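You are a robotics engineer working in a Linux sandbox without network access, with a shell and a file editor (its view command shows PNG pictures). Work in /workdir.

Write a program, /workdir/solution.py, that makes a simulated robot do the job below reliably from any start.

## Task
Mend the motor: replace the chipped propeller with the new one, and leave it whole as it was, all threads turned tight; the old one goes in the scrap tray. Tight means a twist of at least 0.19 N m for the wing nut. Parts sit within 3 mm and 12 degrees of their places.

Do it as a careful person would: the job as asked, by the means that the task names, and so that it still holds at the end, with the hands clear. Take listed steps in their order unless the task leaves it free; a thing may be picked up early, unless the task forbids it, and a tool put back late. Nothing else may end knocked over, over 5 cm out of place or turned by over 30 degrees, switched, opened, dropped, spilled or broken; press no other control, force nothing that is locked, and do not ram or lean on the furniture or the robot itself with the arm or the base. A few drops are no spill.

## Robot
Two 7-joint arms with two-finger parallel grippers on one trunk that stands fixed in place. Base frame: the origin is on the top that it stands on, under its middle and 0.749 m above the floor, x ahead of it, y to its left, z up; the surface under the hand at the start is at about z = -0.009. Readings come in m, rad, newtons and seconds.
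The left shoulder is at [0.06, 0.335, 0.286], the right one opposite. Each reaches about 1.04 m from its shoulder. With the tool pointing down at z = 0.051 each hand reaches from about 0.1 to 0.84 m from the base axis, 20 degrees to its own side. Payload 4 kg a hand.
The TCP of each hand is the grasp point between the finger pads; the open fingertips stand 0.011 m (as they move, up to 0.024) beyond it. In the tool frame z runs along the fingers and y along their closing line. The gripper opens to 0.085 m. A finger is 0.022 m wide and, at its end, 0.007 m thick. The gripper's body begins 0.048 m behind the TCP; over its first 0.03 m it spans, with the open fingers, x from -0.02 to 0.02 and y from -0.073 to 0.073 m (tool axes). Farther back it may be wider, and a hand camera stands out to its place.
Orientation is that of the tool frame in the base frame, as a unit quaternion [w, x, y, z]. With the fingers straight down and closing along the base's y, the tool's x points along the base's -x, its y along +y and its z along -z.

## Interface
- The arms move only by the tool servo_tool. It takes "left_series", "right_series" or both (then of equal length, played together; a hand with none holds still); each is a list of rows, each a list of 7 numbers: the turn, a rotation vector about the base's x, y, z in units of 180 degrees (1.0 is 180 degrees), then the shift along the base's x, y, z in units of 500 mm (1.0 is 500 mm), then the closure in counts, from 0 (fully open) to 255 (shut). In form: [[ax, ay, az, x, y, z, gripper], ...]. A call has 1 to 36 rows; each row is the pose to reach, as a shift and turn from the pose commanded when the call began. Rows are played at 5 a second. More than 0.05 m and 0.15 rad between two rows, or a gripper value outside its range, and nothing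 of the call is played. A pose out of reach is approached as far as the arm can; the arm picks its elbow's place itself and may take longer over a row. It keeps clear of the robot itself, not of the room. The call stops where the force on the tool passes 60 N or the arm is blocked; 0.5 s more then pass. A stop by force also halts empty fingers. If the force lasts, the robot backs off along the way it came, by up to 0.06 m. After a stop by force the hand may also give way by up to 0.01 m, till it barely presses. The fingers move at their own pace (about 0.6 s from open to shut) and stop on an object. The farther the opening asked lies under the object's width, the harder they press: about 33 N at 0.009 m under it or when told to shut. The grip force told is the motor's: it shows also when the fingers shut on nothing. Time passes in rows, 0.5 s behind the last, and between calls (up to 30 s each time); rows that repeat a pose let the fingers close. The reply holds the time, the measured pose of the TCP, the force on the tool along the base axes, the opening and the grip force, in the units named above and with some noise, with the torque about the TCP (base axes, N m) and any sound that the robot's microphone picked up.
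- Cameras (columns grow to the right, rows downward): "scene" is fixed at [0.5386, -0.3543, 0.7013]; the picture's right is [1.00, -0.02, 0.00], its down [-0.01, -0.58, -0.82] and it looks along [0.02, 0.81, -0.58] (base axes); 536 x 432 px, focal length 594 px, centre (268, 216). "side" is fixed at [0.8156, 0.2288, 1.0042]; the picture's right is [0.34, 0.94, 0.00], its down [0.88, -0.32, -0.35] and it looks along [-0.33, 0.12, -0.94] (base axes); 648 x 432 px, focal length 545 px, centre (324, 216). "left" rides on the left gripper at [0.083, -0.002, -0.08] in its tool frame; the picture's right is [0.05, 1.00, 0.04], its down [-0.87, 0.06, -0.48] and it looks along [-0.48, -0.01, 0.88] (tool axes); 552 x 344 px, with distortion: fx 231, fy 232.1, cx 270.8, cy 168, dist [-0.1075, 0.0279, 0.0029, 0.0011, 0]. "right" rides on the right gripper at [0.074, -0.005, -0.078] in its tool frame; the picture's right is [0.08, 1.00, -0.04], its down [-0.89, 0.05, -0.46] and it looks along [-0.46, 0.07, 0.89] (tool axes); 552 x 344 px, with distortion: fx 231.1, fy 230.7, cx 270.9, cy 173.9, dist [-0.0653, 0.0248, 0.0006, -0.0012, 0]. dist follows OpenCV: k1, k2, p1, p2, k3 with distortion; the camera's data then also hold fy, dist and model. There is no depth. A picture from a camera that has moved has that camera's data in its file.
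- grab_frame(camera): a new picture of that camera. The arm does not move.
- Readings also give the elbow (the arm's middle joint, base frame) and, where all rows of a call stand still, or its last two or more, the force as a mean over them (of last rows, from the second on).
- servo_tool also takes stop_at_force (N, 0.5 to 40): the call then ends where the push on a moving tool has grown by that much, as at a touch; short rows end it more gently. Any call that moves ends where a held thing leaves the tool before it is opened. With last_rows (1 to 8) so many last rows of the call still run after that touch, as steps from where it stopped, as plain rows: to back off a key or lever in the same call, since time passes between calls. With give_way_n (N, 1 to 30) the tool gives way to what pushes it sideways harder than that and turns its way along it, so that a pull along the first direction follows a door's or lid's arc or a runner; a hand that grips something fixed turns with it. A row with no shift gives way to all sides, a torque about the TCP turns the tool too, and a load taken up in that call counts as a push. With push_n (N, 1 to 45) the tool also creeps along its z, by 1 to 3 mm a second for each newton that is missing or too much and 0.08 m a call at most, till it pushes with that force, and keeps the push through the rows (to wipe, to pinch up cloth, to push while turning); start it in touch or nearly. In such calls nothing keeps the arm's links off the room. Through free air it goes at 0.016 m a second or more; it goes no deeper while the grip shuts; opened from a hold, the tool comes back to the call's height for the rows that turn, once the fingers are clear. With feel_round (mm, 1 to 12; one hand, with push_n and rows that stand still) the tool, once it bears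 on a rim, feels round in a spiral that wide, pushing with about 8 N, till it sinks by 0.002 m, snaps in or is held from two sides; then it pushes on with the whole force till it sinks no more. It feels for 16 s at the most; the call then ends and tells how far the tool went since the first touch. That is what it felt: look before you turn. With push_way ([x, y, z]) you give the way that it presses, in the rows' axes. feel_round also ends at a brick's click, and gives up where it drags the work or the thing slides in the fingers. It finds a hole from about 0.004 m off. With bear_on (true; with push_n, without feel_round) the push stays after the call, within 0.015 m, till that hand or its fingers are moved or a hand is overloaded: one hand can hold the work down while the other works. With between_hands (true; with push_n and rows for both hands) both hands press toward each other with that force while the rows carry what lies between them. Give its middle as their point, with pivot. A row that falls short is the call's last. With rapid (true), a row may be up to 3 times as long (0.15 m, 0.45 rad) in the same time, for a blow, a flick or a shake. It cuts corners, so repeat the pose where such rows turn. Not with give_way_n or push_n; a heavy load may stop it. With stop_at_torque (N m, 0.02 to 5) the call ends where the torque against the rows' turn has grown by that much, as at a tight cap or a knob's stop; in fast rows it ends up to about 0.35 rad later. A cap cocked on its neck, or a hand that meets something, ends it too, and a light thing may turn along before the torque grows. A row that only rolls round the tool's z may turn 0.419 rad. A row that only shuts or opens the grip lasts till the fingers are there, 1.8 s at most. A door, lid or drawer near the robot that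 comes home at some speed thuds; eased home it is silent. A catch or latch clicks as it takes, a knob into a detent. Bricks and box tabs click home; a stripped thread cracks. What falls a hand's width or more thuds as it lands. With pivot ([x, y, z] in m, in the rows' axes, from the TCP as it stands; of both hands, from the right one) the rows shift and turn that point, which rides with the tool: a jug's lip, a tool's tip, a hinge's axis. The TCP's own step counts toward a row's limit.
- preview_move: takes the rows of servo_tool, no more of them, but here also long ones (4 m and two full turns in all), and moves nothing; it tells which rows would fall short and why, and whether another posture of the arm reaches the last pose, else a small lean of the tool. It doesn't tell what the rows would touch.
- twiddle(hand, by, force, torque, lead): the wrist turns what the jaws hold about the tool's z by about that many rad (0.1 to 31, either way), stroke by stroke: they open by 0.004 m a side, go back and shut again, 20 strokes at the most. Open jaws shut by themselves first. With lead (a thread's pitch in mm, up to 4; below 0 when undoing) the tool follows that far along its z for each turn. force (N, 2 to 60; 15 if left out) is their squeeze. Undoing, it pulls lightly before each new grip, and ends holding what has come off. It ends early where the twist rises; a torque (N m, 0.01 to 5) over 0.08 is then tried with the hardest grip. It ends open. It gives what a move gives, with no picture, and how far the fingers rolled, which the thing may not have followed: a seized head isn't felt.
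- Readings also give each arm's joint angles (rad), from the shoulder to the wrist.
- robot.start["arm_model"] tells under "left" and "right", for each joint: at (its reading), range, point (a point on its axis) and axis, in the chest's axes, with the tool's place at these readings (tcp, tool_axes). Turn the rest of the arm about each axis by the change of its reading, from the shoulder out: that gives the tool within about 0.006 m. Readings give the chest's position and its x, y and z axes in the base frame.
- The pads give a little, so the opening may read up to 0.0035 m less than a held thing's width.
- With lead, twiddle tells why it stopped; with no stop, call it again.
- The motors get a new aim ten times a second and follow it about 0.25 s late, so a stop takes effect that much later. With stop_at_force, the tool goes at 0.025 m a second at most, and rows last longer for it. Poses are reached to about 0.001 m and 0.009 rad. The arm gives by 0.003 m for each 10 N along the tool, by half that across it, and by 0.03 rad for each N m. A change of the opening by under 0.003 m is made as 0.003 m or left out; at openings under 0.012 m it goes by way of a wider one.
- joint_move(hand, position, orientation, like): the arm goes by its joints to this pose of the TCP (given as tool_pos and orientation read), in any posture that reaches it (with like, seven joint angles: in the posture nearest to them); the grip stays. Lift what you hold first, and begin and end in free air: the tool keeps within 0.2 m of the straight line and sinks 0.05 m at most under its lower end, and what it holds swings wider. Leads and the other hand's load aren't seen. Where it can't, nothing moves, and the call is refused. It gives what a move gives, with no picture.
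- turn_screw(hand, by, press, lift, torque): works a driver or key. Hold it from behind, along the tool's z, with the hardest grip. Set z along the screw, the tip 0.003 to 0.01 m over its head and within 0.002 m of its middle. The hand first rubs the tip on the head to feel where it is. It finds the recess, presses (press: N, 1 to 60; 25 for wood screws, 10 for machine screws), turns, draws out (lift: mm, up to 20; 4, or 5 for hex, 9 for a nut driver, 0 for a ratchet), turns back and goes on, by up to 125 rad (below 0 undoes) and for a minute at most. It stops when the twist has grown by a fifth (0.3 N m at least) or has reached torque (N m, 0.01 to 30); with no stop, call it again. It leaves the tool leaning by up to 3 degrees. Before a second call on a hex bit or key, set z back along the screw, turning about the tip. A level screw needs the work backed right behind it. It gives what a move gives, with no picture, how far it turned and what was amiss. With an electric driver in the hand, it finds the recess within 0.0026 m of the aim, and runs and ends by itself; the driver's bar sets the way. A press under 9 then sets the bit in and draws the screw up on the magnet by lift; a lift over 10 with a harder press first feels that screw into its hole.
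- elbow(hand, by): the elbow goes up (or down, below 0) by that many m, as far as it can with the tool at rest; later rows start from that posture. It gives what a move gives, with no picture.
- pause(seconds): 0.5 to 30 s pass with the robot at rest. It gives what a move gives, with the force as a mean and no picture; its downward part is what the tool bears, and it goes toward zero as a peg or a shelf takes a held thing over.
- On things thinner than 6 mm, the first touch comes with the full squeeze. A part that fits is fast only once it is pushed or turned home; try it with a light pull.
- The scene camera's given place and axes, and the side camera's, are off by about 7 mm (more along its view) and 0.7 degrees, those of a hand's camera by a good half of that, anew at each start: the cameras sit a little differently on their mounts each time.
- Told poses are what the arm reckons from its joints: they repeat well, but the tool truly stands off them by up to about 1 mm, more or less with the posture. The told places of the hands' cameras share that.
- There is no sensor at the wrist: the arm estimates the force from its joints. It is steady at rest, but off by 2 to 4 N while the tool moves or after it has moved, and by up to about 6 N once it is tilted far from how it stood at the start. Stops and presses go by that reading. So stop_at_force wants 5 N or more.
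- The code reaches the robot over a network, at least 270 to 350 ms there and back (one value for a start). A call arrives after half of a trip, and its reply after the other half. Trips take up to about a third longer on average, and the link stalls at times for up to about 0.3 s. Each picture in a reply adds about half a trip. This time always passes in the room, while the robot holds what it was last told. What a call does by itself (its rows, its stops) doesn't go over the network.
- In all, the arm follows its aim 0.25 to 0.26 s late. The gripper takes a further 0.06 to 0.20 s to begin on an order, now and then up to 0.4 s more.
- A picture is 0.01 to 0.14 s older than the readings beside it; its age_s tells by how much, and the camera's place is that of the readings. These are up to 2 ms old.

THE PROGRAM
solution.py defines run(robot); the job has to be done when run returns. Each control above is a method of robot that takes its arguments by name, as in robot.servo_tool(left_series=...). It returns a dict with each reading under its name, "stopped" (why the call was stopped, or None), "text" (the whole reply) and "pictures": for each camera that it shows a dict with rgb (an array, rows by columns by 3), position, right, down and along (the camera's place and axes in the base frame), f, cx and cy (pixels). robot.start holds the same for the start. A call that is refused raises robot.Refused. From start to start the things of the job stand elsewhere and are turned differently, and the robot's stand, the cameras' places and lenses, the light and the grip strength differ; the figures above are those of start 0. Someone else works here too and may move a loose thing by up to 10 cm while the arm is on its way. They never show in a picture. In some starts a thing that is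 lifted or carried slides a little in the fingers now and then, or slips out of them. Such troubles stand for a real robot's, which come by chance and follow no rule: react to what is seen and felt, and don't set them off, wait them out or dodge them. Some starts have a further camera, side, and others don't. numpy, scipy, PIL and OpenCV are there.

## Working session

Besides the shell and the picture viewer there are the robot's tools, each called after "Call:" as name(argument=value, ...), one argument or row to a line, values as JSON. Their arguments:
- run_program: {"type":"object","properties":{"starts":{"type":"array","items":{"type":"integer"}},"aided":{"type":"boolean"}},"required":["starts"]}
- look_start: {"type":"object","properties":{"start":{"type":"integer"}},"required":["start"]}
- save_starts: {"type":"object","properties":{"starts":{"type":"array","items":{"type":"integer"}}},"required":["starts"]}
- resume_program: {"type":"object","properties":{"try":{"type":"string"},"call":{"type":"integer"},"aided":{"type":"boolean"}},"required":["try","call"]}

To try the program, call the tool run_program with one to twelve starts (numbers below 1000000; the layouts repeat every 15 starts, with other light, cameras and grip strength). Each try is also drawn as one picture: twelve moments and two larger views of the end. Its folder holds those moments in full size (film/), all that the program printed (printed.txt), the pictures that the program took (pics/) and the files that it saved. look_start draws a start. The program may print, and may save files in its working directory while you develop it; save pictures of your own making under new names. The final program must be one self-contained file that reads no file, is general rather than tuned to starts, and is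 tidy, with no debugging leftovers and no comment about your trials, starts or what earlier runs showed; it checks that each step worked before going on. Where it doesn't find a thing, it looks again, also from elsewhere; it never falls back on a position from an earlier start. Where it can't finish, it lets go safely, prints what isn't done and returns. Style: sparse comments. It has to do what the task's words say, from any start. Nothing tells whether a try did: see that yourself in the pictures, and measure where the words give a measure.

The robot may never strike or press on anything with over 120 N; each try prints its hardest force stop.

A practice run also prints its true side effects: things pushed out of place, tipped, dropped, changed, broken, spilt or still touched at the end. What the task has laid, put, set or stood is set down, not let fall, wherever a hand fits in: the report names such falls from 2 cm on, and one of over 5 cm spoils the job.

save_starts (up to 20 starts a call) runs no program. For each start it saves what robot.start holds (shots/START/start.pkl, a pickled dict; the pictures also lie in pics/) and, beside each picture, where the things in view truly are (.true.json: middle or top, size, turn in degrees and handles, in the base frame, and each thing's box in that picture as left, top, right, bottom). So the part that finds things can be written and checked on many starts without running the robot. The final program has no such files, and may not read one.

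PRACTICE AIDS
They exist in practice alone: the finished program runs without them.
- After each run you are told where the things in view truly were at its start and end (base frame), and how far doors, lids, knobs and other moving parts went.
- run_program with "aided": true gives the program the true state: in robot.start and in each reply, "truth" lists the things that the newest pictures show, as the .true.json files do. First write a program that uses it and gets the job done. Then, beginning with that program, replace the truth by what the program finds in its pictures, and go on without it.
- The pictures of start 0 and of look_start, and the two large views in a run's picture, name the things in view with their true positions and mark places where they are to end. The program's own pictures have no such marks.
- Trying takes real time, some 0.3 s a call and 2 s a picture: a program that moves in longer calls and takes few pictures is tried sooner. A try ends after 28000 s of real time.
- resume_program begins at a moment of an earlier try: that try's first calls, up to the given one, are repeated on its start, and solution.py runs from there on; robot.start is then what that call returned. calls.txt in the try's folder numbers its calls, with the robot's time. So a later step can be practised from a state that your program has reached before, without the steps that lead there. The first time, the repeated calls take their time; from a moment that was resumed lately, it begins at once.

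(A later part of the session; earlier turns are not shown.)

```bash
cd /workdir && cat dev/p0_head.py dev/p2_arm.py dev/dbg.py
```

```text
"""Replace the chipped propeller: nut and washer off, propellers changed, washer and nut back on."""
from collections import namedtuple
from contextlib import suppress

import cv2
import numpy as np
from scipy import ndimage
from scipy.optimize import least_squares
from scipy.spatial.transform import Rotation

PI = np.pi
UP = np.array([0.0, 0.0, 1.0])
DOWN = np.diag([-1.0, 1.0, -1.0])


class Failed(Exception):
    """A step that cannot be finished."""


class Lost(Failed):
    """A part is not in the fingers, or not where it was taken to be."""

    def __str__(self):
        return "a part has got away"


def turn(vector):
    return Rotation.from_rotvec(vector).as_matrix()


def turn_vector(matrix):
    return Rotation.from_matrix(matrix).as_rotvec()


def rz(angle):
    return turn([0, 0, angle])


def wrap(angle, period=2 * PI):
    return (angle + period / 2) % period - period / 2


def at(xy, z):
    return np.array([xy[0], xy[1], z], float)


def heading(angle):
    return np.array([np.cos(angle), np.sin(angle), 0.0])


def bearing(vector):
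    return np.arctan2(vector[1], vector[0])


def span(a, b):
    return np.hypot(a[0] - b[0], a[1] - b[1])


def swing(a, b):
    """The shortest turn that takes the unit vector a to b."""
    axis = np.cross(a, b)
    size = np.linalg.norm(axis)
    return turn(axis / max(size, 1e-12) * np.arctan2(size, np.dot(a, b)))


def split(R):
    """A tool orientation as a yaw and the lean that follows it."""
    lean = swing(-UP, R[:, 2])
    return bearing((lean.T @ R @ DOWN)[:, 0]), turn_vector(lean)


def tool(yaw, lean=0.0):
    """Fingers down, leaning about their closing line; the wrist moves toward heading(yaw)."""
    return rz(yaw) @ turn([0, lean, 0]) @ DOWN


class Arm:
    """One arm, moved in absolute poses."""

    def __init__(self, robot, side):
        self.robot, self.side, self.reply = robot, side, robot.start
        model = robot.start["arm_model"][side]
        joints = np.array(model["point"])
        self.shoulder = at(joints[0], joints[1][2]) + robot.start["chest position"]
        self.links = upper, fore = np.linalg.norm(joints[[3, 5]] - joints[[1, 3]], axis=1)
        self.hand = np.linalg.norm(model["tcp"] - joints[5])
        self.nearest = np.sqrt(upper ** 2 + fore ** 2 + 2 * upper * fore * np.cos(model["range"][3][1]))
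        self.most_bend = model["range"][5][1]
        self.sense = np.sign(model["axis"][0][2])
        self.aim = self.p, self.R
        self.width = self.opening

    def read(self, name):
        return np.array(self.reply[f"{self.side}_{name}"], float)

    @property
    def p(self):
        return self.read("tool_pos")

    @property
    def R(self):
        return Rotation.from_quat(np.roll(self.read("orientation"), -1)).as_matrix()

    @property
    def opening(self):
        return float(self.read("opening"))

    @property
    def tips(self):
        """The height of the fingertips' lowest corner."""
        return self.p[2] + tip_length(self.opening) * self.R[2, 2] - tip_droop(self.R, self.opening)

    def room(self, p, R):
        """How far a pose lies inside the arm's reach, with the elbow up."""
        upper, fore = self.links
        wrist = p - self.hand * R[:, 2] - self.shoulder
        stretch = np.linalg.norm(wrist)
        sag = np.arccos(np.clip((fore ** 2 + stretch ** 2 - upper ** 2) / (2 * fore * stretch), -1, 1))
        slope = np.arcsin(wrist[2] / stretch) - sag
        bend = np.arccos(np.clip(R[:, 2] @ at(np.cos(slope) * heading(bearing(wrist)), np.sin(slope)), -1, 1))
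        return min(stretch - self.nearest, upper + fore - 0.01 - stretch, 0.1 * (self.most_bend - bend))

    def slant(self, p):
        """The least tipping of an upright hand that brings p within reach."""
        axis = np.cross(UP, heading(bearing(p - self.shoulder)))
        tips = [turn(angle * axis) for angle in np.arange(0, 0.12, 0.005)]
        return next((tip for tip in tips if self.room(p, tip @ DOWN) > 0.004), tips[0])

    def mid_yaw(self, p):
        """The yaw at which the last joint is in the middle of its range."""
        return bearing(p - self.shoulder) + PI

    def roll(self, p, yaw):
        return wrap(yaw - self.mid_yaw(p))

    def roll_now(self):
        last_joint = self.read("joint angles")[6] * self.sense
        return last_joint + wrap(self.roll(self.aim[0], split(self.aim[1])[0]) - last_joint)

    def play(self, poses, **options):
        """Play (position, orientation[, opening]) rows; returns why they were stopped."""
        for first in range(0, len(poses), 36):
            rows, (p0, R0) = [], self.aim
            for p, R, *width in poses[first:first + 36]:
                self.width = width[0] if width else self.width
                closure = np.clip(round(255 * (1 - self.width / 0.085)), 0, 255)
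                rows.append([float(v) for v in (*turn_vector(R @ R0.T) / PI, *(p - p0) / 0.5, closure)])
            self.reply = self.robot.servo_tool(**{f"{self.side}_series": rows}, **options)
            stopped = self.reply["stopped"] or "out of reach" * ("out of reach" in self.reply["text"])
            if "row's line" in stopped:
                way = (p - p0) / np.linalg.norm(p - p0)
                self.aim = p0 + way * np.dot(self.p - p0, way), R if np.allclose(R, R0, atol=0.005) else self.R
            elif stopped or "push_n" in options:
                self.aim = self.p, self.R
            else:
                self.aim = p, R
            if stopped:
                return stopped
        return None

    def move(self, p, R=None, width=None, speed=0.2, rest=1, **options):
        """Go straight to a pose, rolling the way that the last joint allows."""
        p0, R0 = self.aim
        R = R0 if R is None else R
        (yaw0, lean0), (yaw1, lean1) = split(R0), split(R)
        roll = self.roll_now() - wrap(self.mid_yaw(p) - self.mid_yaw(p0))
        yaw = wrap(yaw1 - yaw0)
        if abs(roll + yaw) > PI + 0.2:
            yaw = wrap(roll + yaw) - roll
        angle = abs(yaw) + np.linalg.norm(lean1 - lean0)
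        count = int(np.ceil(max(np.linalg.norm(p - p0) / (0.2 * speed), angle / 0.14, 1)))
        parts = list(np.arange(1, count + 1) / count)
        if speed > 0.05:
            parts = [0.3 / count] + parts[:-1] + [1 - 0.3 / count, 1.0]
        self.width = self.width if width is None else width
        return self.play([(p0 + s * (p - p0), turn(lean0 + s * (lean1 - lean0)) @ tool(yaw0 + s * yaw))
                          for s in parts + [1.0] * rest], **options)

    def spin(self, p, R):
        """Roll briskly about the tool's own axis into a pose close by."""
        roll = self.roll_now()
        angle = self.roll(p, split(R)[0]) - roll
        count = int(np.ceil(abs(angle) / 0.38))
        self.play([(p, R @ rz(angle * left)) for left in np.linspace(1, 0, count + 1)] + [(p, R)])

    def settle(self, p, R, within=0.0005):
        """Go to a pose close by, and take up what the commanded pose has drifted."""
        for _ in range(3):
            if np.linalg.norm(p - self.p) < within and np.linalg.norm(turn_vector(R @ self.R.T)) < 0.04:
                break
            self.aim = 0.2 * self.aim[0] + 0.8 * self.p, self.aim[1]
            self.move(p, R, speed=0.025)

    def hang_over(self, place):
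        """Go high over a place by the joints, so that the elbow ends straight up."""
        p, roll = at(place, 0.42), np.clip(self.roll_now(), -2.1, 2.1)
        R = tool(self.mid_yaw(p) + roll)
        like = np.array([self.sense * bearing(p - self.shoulder), 0.2, 0, 1.4, 0, 1.5, self.sense * roll])
        self.move(at(self.p, max(self.p[2], p[2])))
        with suppress(self.robot.Refused):
            self.reply = self.robot.joint_move(hand=self.side, position=p.tolist(), like=like.tolist(),
                                               orientation=np.roll(Rotation.from_matrix(R).as_quat(), 1).tolist())
            self.aim = (self.p, self.R) if self.reply["stopped"] else (p, R)
            show(self, 'JOINTS %s' % self.read('joint angles'))  #D
        self.move(p, R)

    def step_aside(self):
        self.hang_over(self.shoulder + [0.3, 0, 0])

    def unwind(self):
        """Bring the joints back to their usual posture if the hand leans far, or wrist or elbow have strayed."""
        outward = heading(bearing(self.p - self.shoulder))
        aside = np.cross(outward, self.read("elbow") - self.shoulder)[2]
        if self.R[2, 2] > -0.85 or self.read("joint angles")[5] < 0 or abs(aside) > 0.22:
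            self.hang_over(self.shoulder + 0.4 * outward)

    def jaws(self, width):
        self.play([(*self.aim, width)])


import pickle
np.set_printoptions(suppress=True,linewidth=250)
_log=open('log.txt','w'); _shots=[]; _truth={}
def log(*a): print(*a,file=_log,flush=True)
def show(a,tag):
    y,l=split(a.R)
    log('  ',tag,'t=%.1f'%a.reply['time'],'p',a.p,'err',((a.p-a.aim[0])*1000).round(1),'yaw %.1f roll %.2f'%(np.degrees(y),a.roll_now()),'lean',np.degrees(l[:2]).round(1),'F',a.read('force'),'Mz',a.read('moment')[2],'open',a.opening,str(a.reply['stopped'] or '')[:130],
      [l[:200] for l in a.reply['text'].split('\n') if not l.startswith(('left_','right_','chest','time','left joints','right joints','stopped'))] or '')
def shot(job,g):
    a=job.arm
    _truth.clear(); _truth.update({t['name']:t for t in g.get('truth') or []})
    _shots.append(dict(side=a.side,p=a.p,R=a.R,opening=a.opening,fix=job.fix,truth=g.get('truth'),bench=getattr(job,'bench',None),shaft=getattr(job,'shaft',None),time=a.reply['time']))
    pickle.dump(_shots,open('meta.pkl','wb'))
def saw(tag,name,f):
    if f is None: return log(tag,name,'#%d'%(len(_shots)-1),'None')
    t=_truth.get({'washer':'zinc anode washer'}.get(name,name))
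    e='' if not t else 'ERR %s yaw %.1f tilt %s'%(((f.p-(t.get('centre') or t['top']))*1e3).round(1),np.degrees(wrap(yaw_of(f)-np.radians(t['yaw'] or 0),PI)),t.get('tilt'))
    log(tag,name,'#%d'%(len(_shots)-1),f.p.round(4),'yaw %.1f tilt %.1f score %.2f'%(np.degrees(yaw_of(f)),np.degrees(np.arccos(np.clip(f.R[2,2],-1,1))),f.score),e)


def keep(job,tag):
    def plain(v):
        if isinstance(v,Pose): return ('Pose',tuple(v))
        if isinstance(v,(Part,Arm)): return ('ref',getattr(v,'name',None) or v.side)
        return v
    d=dict(job={k:plain(v) for k,v in job.__dict__.items() if k not in('robot','arms','nut','washer','old','new','parts')},
           parts={k:plain(getattr(job,k).pose) for k in('nut','washer','old','new')},arms=[(a.aim,a.width) for a in job.arms],model=job.robot.start['arm_model'],time=job.arm.reply['time'])
    pickle.dump(d,open('state_%s.pkl'%tag.replace(' ','_'),'wb')); log('STATE',tag,'t=%.1f'%job.arm.reply['time'],job.arm.read('joint angles'))
def restore(robot,path):
    d=pickle.load(open(path,'rb')); robot.start['arm_model']=d['model']; job=Job(robot)
    refs={getattr(v,'name',None) or v.side:v for v in [job.nut,job.washer,job.old,job.new,*job.arms]}
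    def back(v):
        if isinstance(v,tuple) and isinstance(v[0],str): return Pose(*v[1]) if v[0]=='Pose' else refs[v[1]]
        return v
    for k,v in d['job'].items(): k=='obstacles' or setattr(job,k,back(v))
    for k,v in d['parts'].items(): getattr(job,k).pose=back(v)
    if hasattr(job,'inside'):
        job.free=job.inside; g=job.grid
        job.clutter=depth_in(~((job.inside>0)|(np.linalg.norm(g-job.shaft,axis=2)<0.15)|footprint(g,job.tray,0.1,0.16)|footprint(g,job.new.pose,0.13,0.06)))
    if hasattr(job,'pin'):
        job.motor=Pose(job.shaft,min((rz(job.pin),rz(job.pin+PI)),key=lambda R:job.free[job.cells(job.shaft+box((-0.04,0.04),(0.1,0.12),(0,))@R.T)].sum()))
        job.obstacles=job.shaft+MOTOR@job.motor.R.T; log('motor yaw',np.degrees(yaw_of(job.motor)))
    job.helper=[a for a in job.arms if a is not job.arm][0]
    for a,(aim,w) in zip(job.arms,d['arms']): a.aim,a.width=aim,w
    return job
```

```bash
cd /workdir && for s in 522 523 524 530 531 532; do echo "=== $s"; cat runs/103_start$s/printed.txt | cut -c1-200; done; echo; grep -n -E "== |STATE|part_in|again|BLOCKED|DROPPED|regard" runs/103_start530/log.txt | cut -c1-170 | tail -60
```

```text
=== 522
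The washer is not where it should be; looking for it.
The washer is not where it should be; looking for it.
The washer is not where it should be; looking for it.
The washer is not where it should be; looking for it.
OK washer
The wing nut is not where it should be; looking for it.
END the wing nut is nowhere in sight
=== 523
The washer is not where it should be; looking for it.
The washer is not where it should be; looking for it.
The washer is not where it should be; looking for it.
The washer is not where it should be; looking for it.
OK washer
The wing nut is not where it should be; looking for it.
END the wing nut could not be picked up
=== 524
The washer is not where it should be; looking for it.
The washer is not where it should be; looking for it.
The washer is not where it should be; looking for it.
The washer is not where it should be; looking for it.
The washer is not where it should be; looking for it.
The washer is not where it should be; looking for it.
END the washer keeps getting away
The wing nut is not where it should be; looking for it.
The wing nut is not where it should be; looking for it.
The wing nut is not where it should be; looking for it.
The wing nut is not where it should be; looking for it.
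The wing nut is not where it should be; looking for it.
The wing nut is not where it should be; looking for it.
END the wing nut keeps getting away
=== 530
The washer is not where it should be; looking for it.
The washer is not where it should be; looking for it.
The washer is not where it should be; looking for it.
END the washer is nowhere in sight
The wing nut is not where it should be; looking for it.
The wing nut is not where it should be; looking for it.
END the wing nut cannot be set the right way up
=== 531
The washer is not where it should be; looking for it.
The washer is not where it should be; looking for it.
The washer is not where it should be; looking for it.
The washer is not where it should be; looking for it.
The washer is not where it should be; looking for it.
OK washer
The wing nut is not where it should be; looking for it.
The wing nut is not where it should be; looking for it.
The wing nut is not where it should be; looking for it.
The wing nut is not where it should be; looking for it.
The wing nut is not where it should be; looking for it.
The wing nut is not where it should be; looking for it.
END the arm was stopped: stopped in row 3 (right hand): the arm was blocked (forearm on something outside); the commanded pose is now the measured one
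=== 532
The washer is not where it should be; looking for it.
The washer is not where it should be; looking for it.
The washer is not where it should be; looking for it.
OK washer
The wing nut is not where it should be; looking for it.
The wing nut is not where it should be; looking for it.
The wing nut is not where it should be; looking for it.
END the arm was stopped: stopped in row 4 (left hand): the arm was blocked (forearm on something outside); the commanded pose is now the measured one

156:part_in washer #62 [0.     0.     0.0002] yaw 0.0 tilt 0.0 score 0.00 ERR [-1212.    159.    740.2] yaw 73.0 tilt 0
157:part_in washer #62 [0.374  0.6575 0.0097] yaw 38.2 tilt 90.0 score 0.24 ERR [-838.   816.5  749.7] yaw -68.8 tilt 0
158:part_in washer #65 [0.4299 0.4591 0.0292] yaw 7.3 tilt 34.3 score 0.47 ERR [-782.1  618.1  769.2] yaw 80.3 tilt 0
159:part_in washer #65 [0.     0.     0.0002] yaw 0.0 tilt 0.0 score 0.00 ERR [-1212.    159.    740.2] yaw 73.0 tilt 0
160:part_in washer #65 [0.2432 0.5306 0.0097] yaw 40.3 tilt 90.0 score 0.40 ERR [-968.8  689.6  749.7] yaw -66.7 tilt 0
161:part_in washer #68 [0.4394 0.4614 0.0122] yaw 5.5 tilt 0.0 score 0.48 ERR [-772.6  620.4  752.2] yaw 78.5 tilt 0
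162:part_in washer #68 [0.     0.     0.0002] yaw 0.0 tilt 0.0 score 0.00 ERR [-1212.    159.    740.2] yaw 73.0 tilt 0
163:part_in washer #68 [0.1354 0.4415 0.0097] yaw 36.7 tilt 90.0 score 0.24 ERR [-1076.6   600.5   749.7] yaw -70.3 tilt 0
164:part_in washer #71 [0.1935 0.6517 0.0154] yaw 0.6 tilt 16.8 score 0.51 ERR [-1018.5   810.7   755.4] yaw 73.6 tilt 0
165:part_in washer #71 [0.     0.     0.0002] yaw 0.0 tilt 0.0 score 0.00 ERR [-1212.    159.    740.2] yaw 73.0 tilt 0
166:part_in washer #71 [0.225  0.4879 0.0097] yaw 21.3 tilt 90.0 score 0.25 ERR [-987.   646.9  749.7] yaw -85.7 tilt 0
167:STATE put_wing nut t=556.4 [-2.456 -0.058 -2.384  1.756 -0.04   1.346  2.22 ]
168:== take wing nut
170:again wing nut #72 [0.557  0.3108 0.0062] yaw 60.1 tilt 0.0 score 0.88 ERR [-0.  -0.2  0.2] yaw 0.1 tilt 0
172:again wing nut #73 [0.557  0.3106 0.0062] yaw 60.2 tilt 0.0 score 0.86 ERR [ 0.  -0.4  0.2] yaw 0.2 tilt 0
174:again wing nut #74 [0.5571 0.3108 0.0062] yaw 60.1 tilt 0.0 score 0.79 ERR [ 0.1 -0.2  0.2] yaw 0.1 tilt 0
179:== put wing nut
182:   DROPPED t=590.6 p [0.3531 0.4765 0.1781] err [-0.4  0.6  0.4] yaw -153.8 roll 0.00 lean [-0.2 -0.1] F [-1.  -2.6 -1.2] Mz -0.04 open 0.0  
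183:STATE drop592 t=592.3 [-2.728 -0.49  -1.85   2.047 -0.56   1.026  0.7  ]
184:part_in wing nut #77 [0.1015 0.6318 0.0085] yaw 6.5 tilt 15.0 score 0.43 ERR [-198.5  407.8    2.5] yaw -78.5 tilt 90
185:part_in wing nut #77 [0.2988 0.2243 0.0066] yaw 84.7 tilt 88.8 score 0.86 ERR [-1.2  0.3  0.6] yaw -0.3 tilt 90
186:== take wing nut
189:again wing nut #78 [0.3011 0.2243 0.0065] yaw 86.8 tilt 90.9 score 0.86 ERR [1.1 0.3 0.5] yaw 1.8 tilt 90
191:again wing nut #79 [0.3012 0.2246 0.0065] yaw 86.0 tilt 90.2 score 0.83 ERR [1.2 0.6 0.5] yaw 1.0 tilt 90
193:again wing nut #80 [0.3011 0.2244 0.0065] yaw 85.4 tilt 90.1 score 0.79 ERR [1.1 0.4 0.5] yaw 0.4 tilt 90
195:again wing nut #81 [0.3011 0.2246 0.0066] yaw 85.2 tilt 89.2 score 0.69 ERR [1.1 0.6 0.6] yaw 0.2 tilt 90
204:regard wing nut #83 [0.5572 0.3117 0.0447] yaw 125.1 tilt 25.6 score 0.63 ERR [ 0.2 -0.3  1.7] yaw 23.1 tilt 27
211:again wing nut #84 [0.5525 0.3067 0.0062] yaw 112.1 tilt 0.0 score 0.62 ERR [0.5 0.7 0.2] yaw 16.1 tilt 0
213:again wing nut #85 [0.5524 0.3066 0.0062] yaw 111.7 tilt 0.0 score 0.55 ERR [0.4 0.6 0.2] yaw 15.7 tilt 0
215:again wing nut #86 [0.5526 0.3066 0.0062] yaw 103.0 tilt 0.0 score 0.56 ERR [0.6 0.6 0.2] yaw 7.0 tilt 0
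220:== put wing nut
223:   DROPPED t=715.0 p [0.5066 0.5257 0.1774] err [-0.4 -0.6 -0.3] yaw -156.6 roll 0.00 lean [-0.1 -0.1] F [-1.2 -1.5  0.3] Mz 0.06 open 0.0  
224:STATE drop716 t=716.6 [-0.401  0.538  0.024  1.564 -0.017  1.038  0.023]
225:part_in wing nut #89 [0.5788 0.6462 0.0097] yaw -13.2 tilt 0.0 score 0.66 ERR [ 0.8  0.2 -0.3] yaw 9.8 tilt 180
226:part_in wing nut #89 [0.5786 0.6462 0.0097] yaw 157.0 tilt 180.0 score 0.89 ERR [ 0.6  0.2 -0.3] yaw -0.0 tilt 180
227:== take wing nut
229:again wing nut #90 [0.578  0.6458 0.0097] yaw 156.8 tilt 180.0 score 0.84 ERR [-0.  -0.2 -0.3] yaw -0.2 tilt 180
231:again wing nut #91 [0.578  0.6456 0.0097] yaw 156.4 tilt 180.0 score 0.84 ERR [-0.  -0.4 -0.3] yaw -0.6 tilt 180
233:again wing nut #92 [0.5781 0.6456 0.0097] yaw 157.0 tilt 180.0 score 0.80 ERR [ 0.1 -0.4 -0.3] yaw -0.0 tilt 180
242:regard wing nut #94 [0.557  0.3112 0.0405] yaw 60.4 tilt 179.9 score 0.89 ERR [-1.   0.2 -0.5] yaw -0.6 tilt 180
248:again wing nut #95 [0.5578 0.3104 0.0062] yaw 59.9 tilt 180.0 score 0.87 ERR [-0.2  0.4  0.2] yaw -0.1 tilt 180
250:again wing nut #96 [0.5578 0.3104 0.0062] yaw 59.7 tilt 180.0 score 0.88 ERR [-0.2  0.4  0.2] yaw -0.3 tilt 180
252:again wing nut #97 [0.5579 0.3107 0.0062] yaw 59.8 tilt 180.0 score 0.84 ERR [-0.1  0.7  0.2] yaw -0.2 tilt 180
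261:regard wing nut #99 [0.5567 0.3113 0.0409] yaw 60.0 tilt 179.9 score 0.93 ERR [-0.3  0.3  0.9] yaw 0.0 tilt 180
267:again wing nut #100 [0.5574 0.3107 0.0062] yaw 60.1 tilt 180.0 score 0.86 
269:again wing nut #101 [0.5574 0.3108 0.0062] yaw 59.9 tilt 180.0 score 0.87 
271:again wing nut #102 [0.5575 0.3107 0.0062] yaw 60.0 tilt 180.0 score 0.84 
280:regard wing nut #104 [0.5571 0.3106 0.0409] yaw 60.0 tilt 179.9 score 0.92 ERR [ 0.1 -0.4  0.9] yaw 0.0 tilt 180
286:again wing nut #105 [0.5578 0.3111 0.0062] yaw 60.0 tilt 180.0 score 0.88 ERR [-0.2  0.1  0.2] yaw 0.0 tilt 180
288:again wing nut #106 [0.5579 0.3113 0.0062] yaw 59.9 tilt 180.0 score 0.87 ERR [-0.1  0.3  0.2] yaw -0.1 tilt 180
290:again wing nut #107 [0.5581 0.3112 0.0062] yaw 59.9 tilt 180.0 score 0.83 ERR [0.1 0.2 0.2] yaw -0.1 tilt 180
299:regard wing nut #109 [0.5574 0.3111 0.0412] yaw 60.5 tilt 179.9 score 0.93 ERR [0.4 0.1 0.2] yaw -0.5 tilt 180
305:again wing nut #110 [0.5577 0.3109 0.0062] yaw 60.0 tilt 180.0 score 0.86 
307:again wing nut #111 [0.5578 0.3109 0.0062] yaw 59.9 tilt 180.0 score 0.87 
309:again wing nut #112 [0.5576 0.3108 0.0062] yaw 60.0 tilt 180.0 score 0.83 
318:regard wing nut #114 [0.5573 0.3108 0.041 ] yaw 60.7 tilt 179.9 score 0.93 ERR [ 0.3 -0.2  1. ] yaw -0.3 tilt 180
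324:again wing nut #115 [0.5573 0.3109 0.0062] yaw 59.9 tilt 180.0 score 0.87 ERR [ 0.3 -0.1  0.2] yaw -0.1 tilt 180
326:again wing nut #116 [0.5576 0.3109 0.0062] yaw 59.9 tilt 180.0 score 0.88 ERR [ 0.6 -0.1  0.2] yaw -0.1 tilt 180
328:again wing nut #117 [0.5575 0.3109 0.0062] yaw 60.1 tilt 180.0 score 0.82 ERR [ 0.5 -0.1  0.2] yaw 0.1 tilt 180
337:regard wing nut #119 [0.5575 0.3109 0.0411] yaw 60.4 tilt 179.9 score 0.93 ERR [ 0.5 -0.1  0.1] yaw -0.6 tilt 180
```

```bash
cd /workdir && sed -n 224,262p runs/103_start530/log.txt | cut -c1-230; ls runs/103_start530; ls dev/*.py | tr '\n' ' '
```

```text
STATE drop716 t=716.6 [-0.401  0.538  0.024  1.564 -0.017  1.038  0.023]
part_in wing nut #89 [0.5788 0.6462 0.0097] yaw -13.2 tilt 0.0 score 0.66 ERR [ 0.8  0.2 -0.3] yaw 9.8 tilt 180
part_in wing nut #89 [0.5786 0.6462 0.0097] yaw 157.0 tilt 180.0 score 0.89 ERR [ 0.6  0.2 -0.3] yaw -0.0 tilt 180
== take wing nut
   go t=749.4 p [0.5783 0.6459 0.1781] err [-0.3 -0.3  0.4] yaw -113.0 roll 0.62 lean [-0.1 -0.1] F [-0.8 -1.6  0.8] Mz 0.14 open 0.0684  
again wing nut #90 [0.578  0.6458 0.0097] yaw 156.8 tilt 180.0 score 0.84 ERR [-0.  -0.2 -0.3] yaw -0.2 tilt 180
   reach t=755.0 p [0.5772 0.6458 0.0812] err [-0.8 -0.  -0.5] yaw -113.1 roll 0.62 lean [-0.1 -0.1] F [ 0.1 -0.6  1.1] Mz -0.02 open 0.068  
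again wing nut #91 [0.578  0.6456 0.0097] yaw 156.4 tilt 180.0 score 0.84 ERR [-0.  -0.4 -0.3] yaw -0.6 tilt 180
   reach t=759.0 p [0.5777 0.645  0.0267] err [-0.3 -0.6  0. ] yaw -113.7 roll 0.61 lean [-0.3 -0. ] F [-0.2 -1.1  0.2] Mz 0.04 open 0.068  
again wing nut #92 [0.5781 0.6456 0.0097] yaw 157.0 tilt 180.0 score 0.80 ERR [ 0.1 -0.4 -0.3] yaw -0.0 tilt 180
   eased t=761.4 p [0.5779 0.6451 0.0269] err [-0.1 -0.5  0.2] yaw -113.7 roll 0.61 lean [-0.3 -0. ] F [-0.1 -1.2  0.2] Mz 0.05 open 0.0439  
   closed t=763.2 p [0.5779 0.6452 0.0271] err [-0.1 -0.4  0.4] yaw -113.7 roll 0.61 lean [-0.3 -0. ] F [-0.4 -1.1  0.6] Mz 0.05 open 0.0439  
   go t=764.6 p [0.5779 0.6454 0.0393] err [0.  0.1 0.2] yaw -113.7 roll 0.61 lean [-0.3 -0. ] F [-0.9 -0.8 -1.1] Mz 0.12 open 0.0439  
   go t=766.7 p [0.5778 0.6457 0.1351] err [-0.1 -0.1  0.8] yaw -113.7 roll 0.61 lean [-0.1 -0.1] F [-1.1 -1.   0.5] Mz -0.1 open 0.0439  
   go t=768.4 p [0.5776 0.6454 0.178 ] err [-0.3 -0.4  0.3] yaw -113.7 roll 0.61 lean [-0.3 -0. ] F [-0.7 -2.   1.1] Mz -0.06 open 0.0439  
   go t=772.4 p [0.5572 0.3107 0.178 ] err [-0.2 -0.4  0.3] yaw 150.1 roll -0.49 lean [ 0.1 -0.1] F [-0.6 -0.6  1.2] Mz -0.03 open 0.0439  
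spot [ 0.557  0.311 -0.004] clear 0.06576473218982953 valid 1.0 0.0
   go t=775.4 p [0.5567 0.3112 0.0579] err [-0.7  0.1 -0.3] yaw 150.2 roll -0.49 lean [ 0.1 -0. ] F [-1.1 -1.8  0.8] Mz 0.14 open 0.0439  
regard wing nut #94 [0.557  0.3112 0.0405] yaw 60.4 tilt 179.9 score 0.89 ERR [-1.   0.2 -0.5] yaw -0.6 tilt 180
   shift [ 0.3 -0.1  0.4] turn [-0.  -0.  -0.2] 
   go t=777.5 p [0.5569 0.311  0.0539] err [-0.2 -0.1  0.3] yaw 149.6 roll -0.49 lean [ 0.1 -0.1] F [-1.3 -2.1  1.2] Mz 0.11 open 0.0439  
   go t=781.6 p [0.5574 0.3109 0.0228] err [ 0.3 -0.2  0. ] yaw 149.7 roll -0.49 lean [ 0.1 -0. ] F [-0.9 -1.9  1.2] Mz 0.04 open 0.0439 stopped in row 16 (left hand): the force on the tool changed by as much as was asked; the com
   go t=785.7 p [0.5575 0.3109 0.1784] err [ 0.4 -0.2  0.7] yaw 149.7 roll -0.49 lean [ 0.1 -0.1] F [-0.3 -2.6 -0.3] Mz -0.02 open 0.0601  
   go t=788.5 p [0.5573 0.3111 0.1778] err [-0.1  0.   0.1] yaw 149.7 roll -0.49 lean [ 0.1 -0.1] F [-0.4 -2.6 -0.5] Mz -0.04 open 0.068  
again wing nut #95 [0.5578 0.3104 0.0062] yaw 59.9 tilt 180.0 score 0.87 ERR [-0.2  0.4  0.2] yaw -0.1 tilt 180
   reach t=794.1 p [0.5576 0.3107 0.0785] err [-0.2  0.3  0.3] yaw 149.7 roll -0.49 lean [ 0.1 -0.1] F [-1.1 -1.  -0.8] Mz 0.07 open 0.068  
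again wing nut #96 [0.5578 0.3104 0.0062] yaw 59.7 tilt 180.0 score 0.88 ERR [-0.2  0.4  0.2] yaw -0.3 tilt 180
   reach t=798.1 p [0.5578 0.3101 0.0231] err [-0.  -0.3 -0.1] yaw 149.7 roll -0.49 lean [ 0.1 -0.1] F [-1.5 -1.8  1.5] Mz 0.12 open 0.068  
again wing nut #97 [0.5579 0.3107 0.0062] yaw 59.8 tilt 180.0 score 0.84 ERR [-0.1  0.7  0.2] yaw -0.2 tilt 180
   eased t=800.2 p [0.5579 0.3101 0.0233] err [ 0.1 -0.3  0.1] yaw 149.7 roll -0.49 lean [ 0.1 -0.1] F [-1.5 -1.8  1.5] Mz 0.11 open 0.0439  
   closed t=801.5 p [0.5579 0.3101 0.0235] err [ 0.1 -0.3  0.3] yaw 149.7 roll -0.49 lean [ 0.1 -0.1] F [-1.6 -1.8  1.7] Mz 0.12 open 0.0439  
   go t=802.9 p [0.558  0.3103 0.0359] err [0.1 0.2 0.4] yaw 149.7 roll -0.49 lean [ 0.1 -0.1] F [-1.2 -1.8  0. ] Mz -0.11 open 0.0439  
   go t=805.0 p [0.5581 0.3102 0.1312] err [0.3 0.  0.3] yaw 149.7 roll -0.49 lean [ 0.1 -0.1] F [ 0.  -0.9  0.5] Mz -0.1 open 0.0439  
   go t=806.6 p [0.5575 0.3098 0.1782] err [-0.3 -0.4  0.5] yaw 149.7 roll -0.49 lean [ 0.1 -0.1] F [-1.3 -2.1 -1.4] Mz -0.18 open 0.0439  
   go t=808.2 p [0.5577 0.3109 0.1777] err [ 0.3 -0.2  0. ] yaw 150.2 roll -0.49 lean [ 0.1 -0.1] F [-0.5 -2.3 -0.8] Mz 0.04 open 0.0439  
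spot [ 0.557  0.311 -0.004] clear 0.06576473218982953 valid 1.0 0.0
   go t=811.2 p [0.5567 0.3111 0.0578] err [-0.7  0.  -0.4] yaw 150.2 roll -0.49 lean [ 0.1 -0. ] F [-0.3 -1.8  0.4] Mz 0.12 open 0.0439  
regard wing nut #99 [0.5567 0.3113 0.0409] yaw 60.0 tilt 179.9 score 0.93 ERR [-0.3  0.3  0.9] yaw 0.0 tilt 180
   shift [-0.1 -0.2 -0.1] turn [0.  0.  0.2] 
calls.txt
film
film.png
log.txt
meta.pkl
pics
printed.txt
solution.py
state_drop262.pkl
state_drop353.pkl
state_drop455.pkl
state_drop592.pkl
state_drop716.pkl
state_park_wing_nut.pkl
state_put_washer.pkl
state_put_wing_nut.pkl
dev/_e.py dev/base.py dev/c1.py dev/callno.py dev/data.py dev/dbg.py dev/e1.py dev/e2.py dev/e3.py dev/e4.py dev/e5.py dev/e6.py dev/e7.py dev/ed.py dev/final_055.py dev/final_082.py dev/final_091.py dev/fitnut.py dev/fitprop.py dev/ik.py dev/lib0.py dev/p0_head.py dev/p1a_view.py dev/p1b_find.py dev/p2_arm.py dev/p3_job.py dev/t_a.py dev/t_b.py dev/t_bar.py dev/t_cal.py dev/t_ev.py dev/t_free.py dev/t_geo.py dev/t_grip.py dev/t_hand.py dev/t_lay.py dev/t_leg.py dev/t_lie.py dev/t_map.py dev/t_motor.py dev/t_part.py dev/t_peak.py dev/t_red.py dev/t_reg.py dev/t_rim.py dev/t_rim2.py dev/t_set.py dev/t_side.py dev/t_side2.py dev/t_tray.py dev/t_tray2.py dev/t_v.py dev/t_wash.py dev/x1.py dev/x10.py dev/x11.py dev/x12.py dev/x13.py dev/x2.py dev/x3.py dev/x4.py dev/x5.py dev/x6.py dev/x7.py dev/x8.py dev/x9.py 
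```

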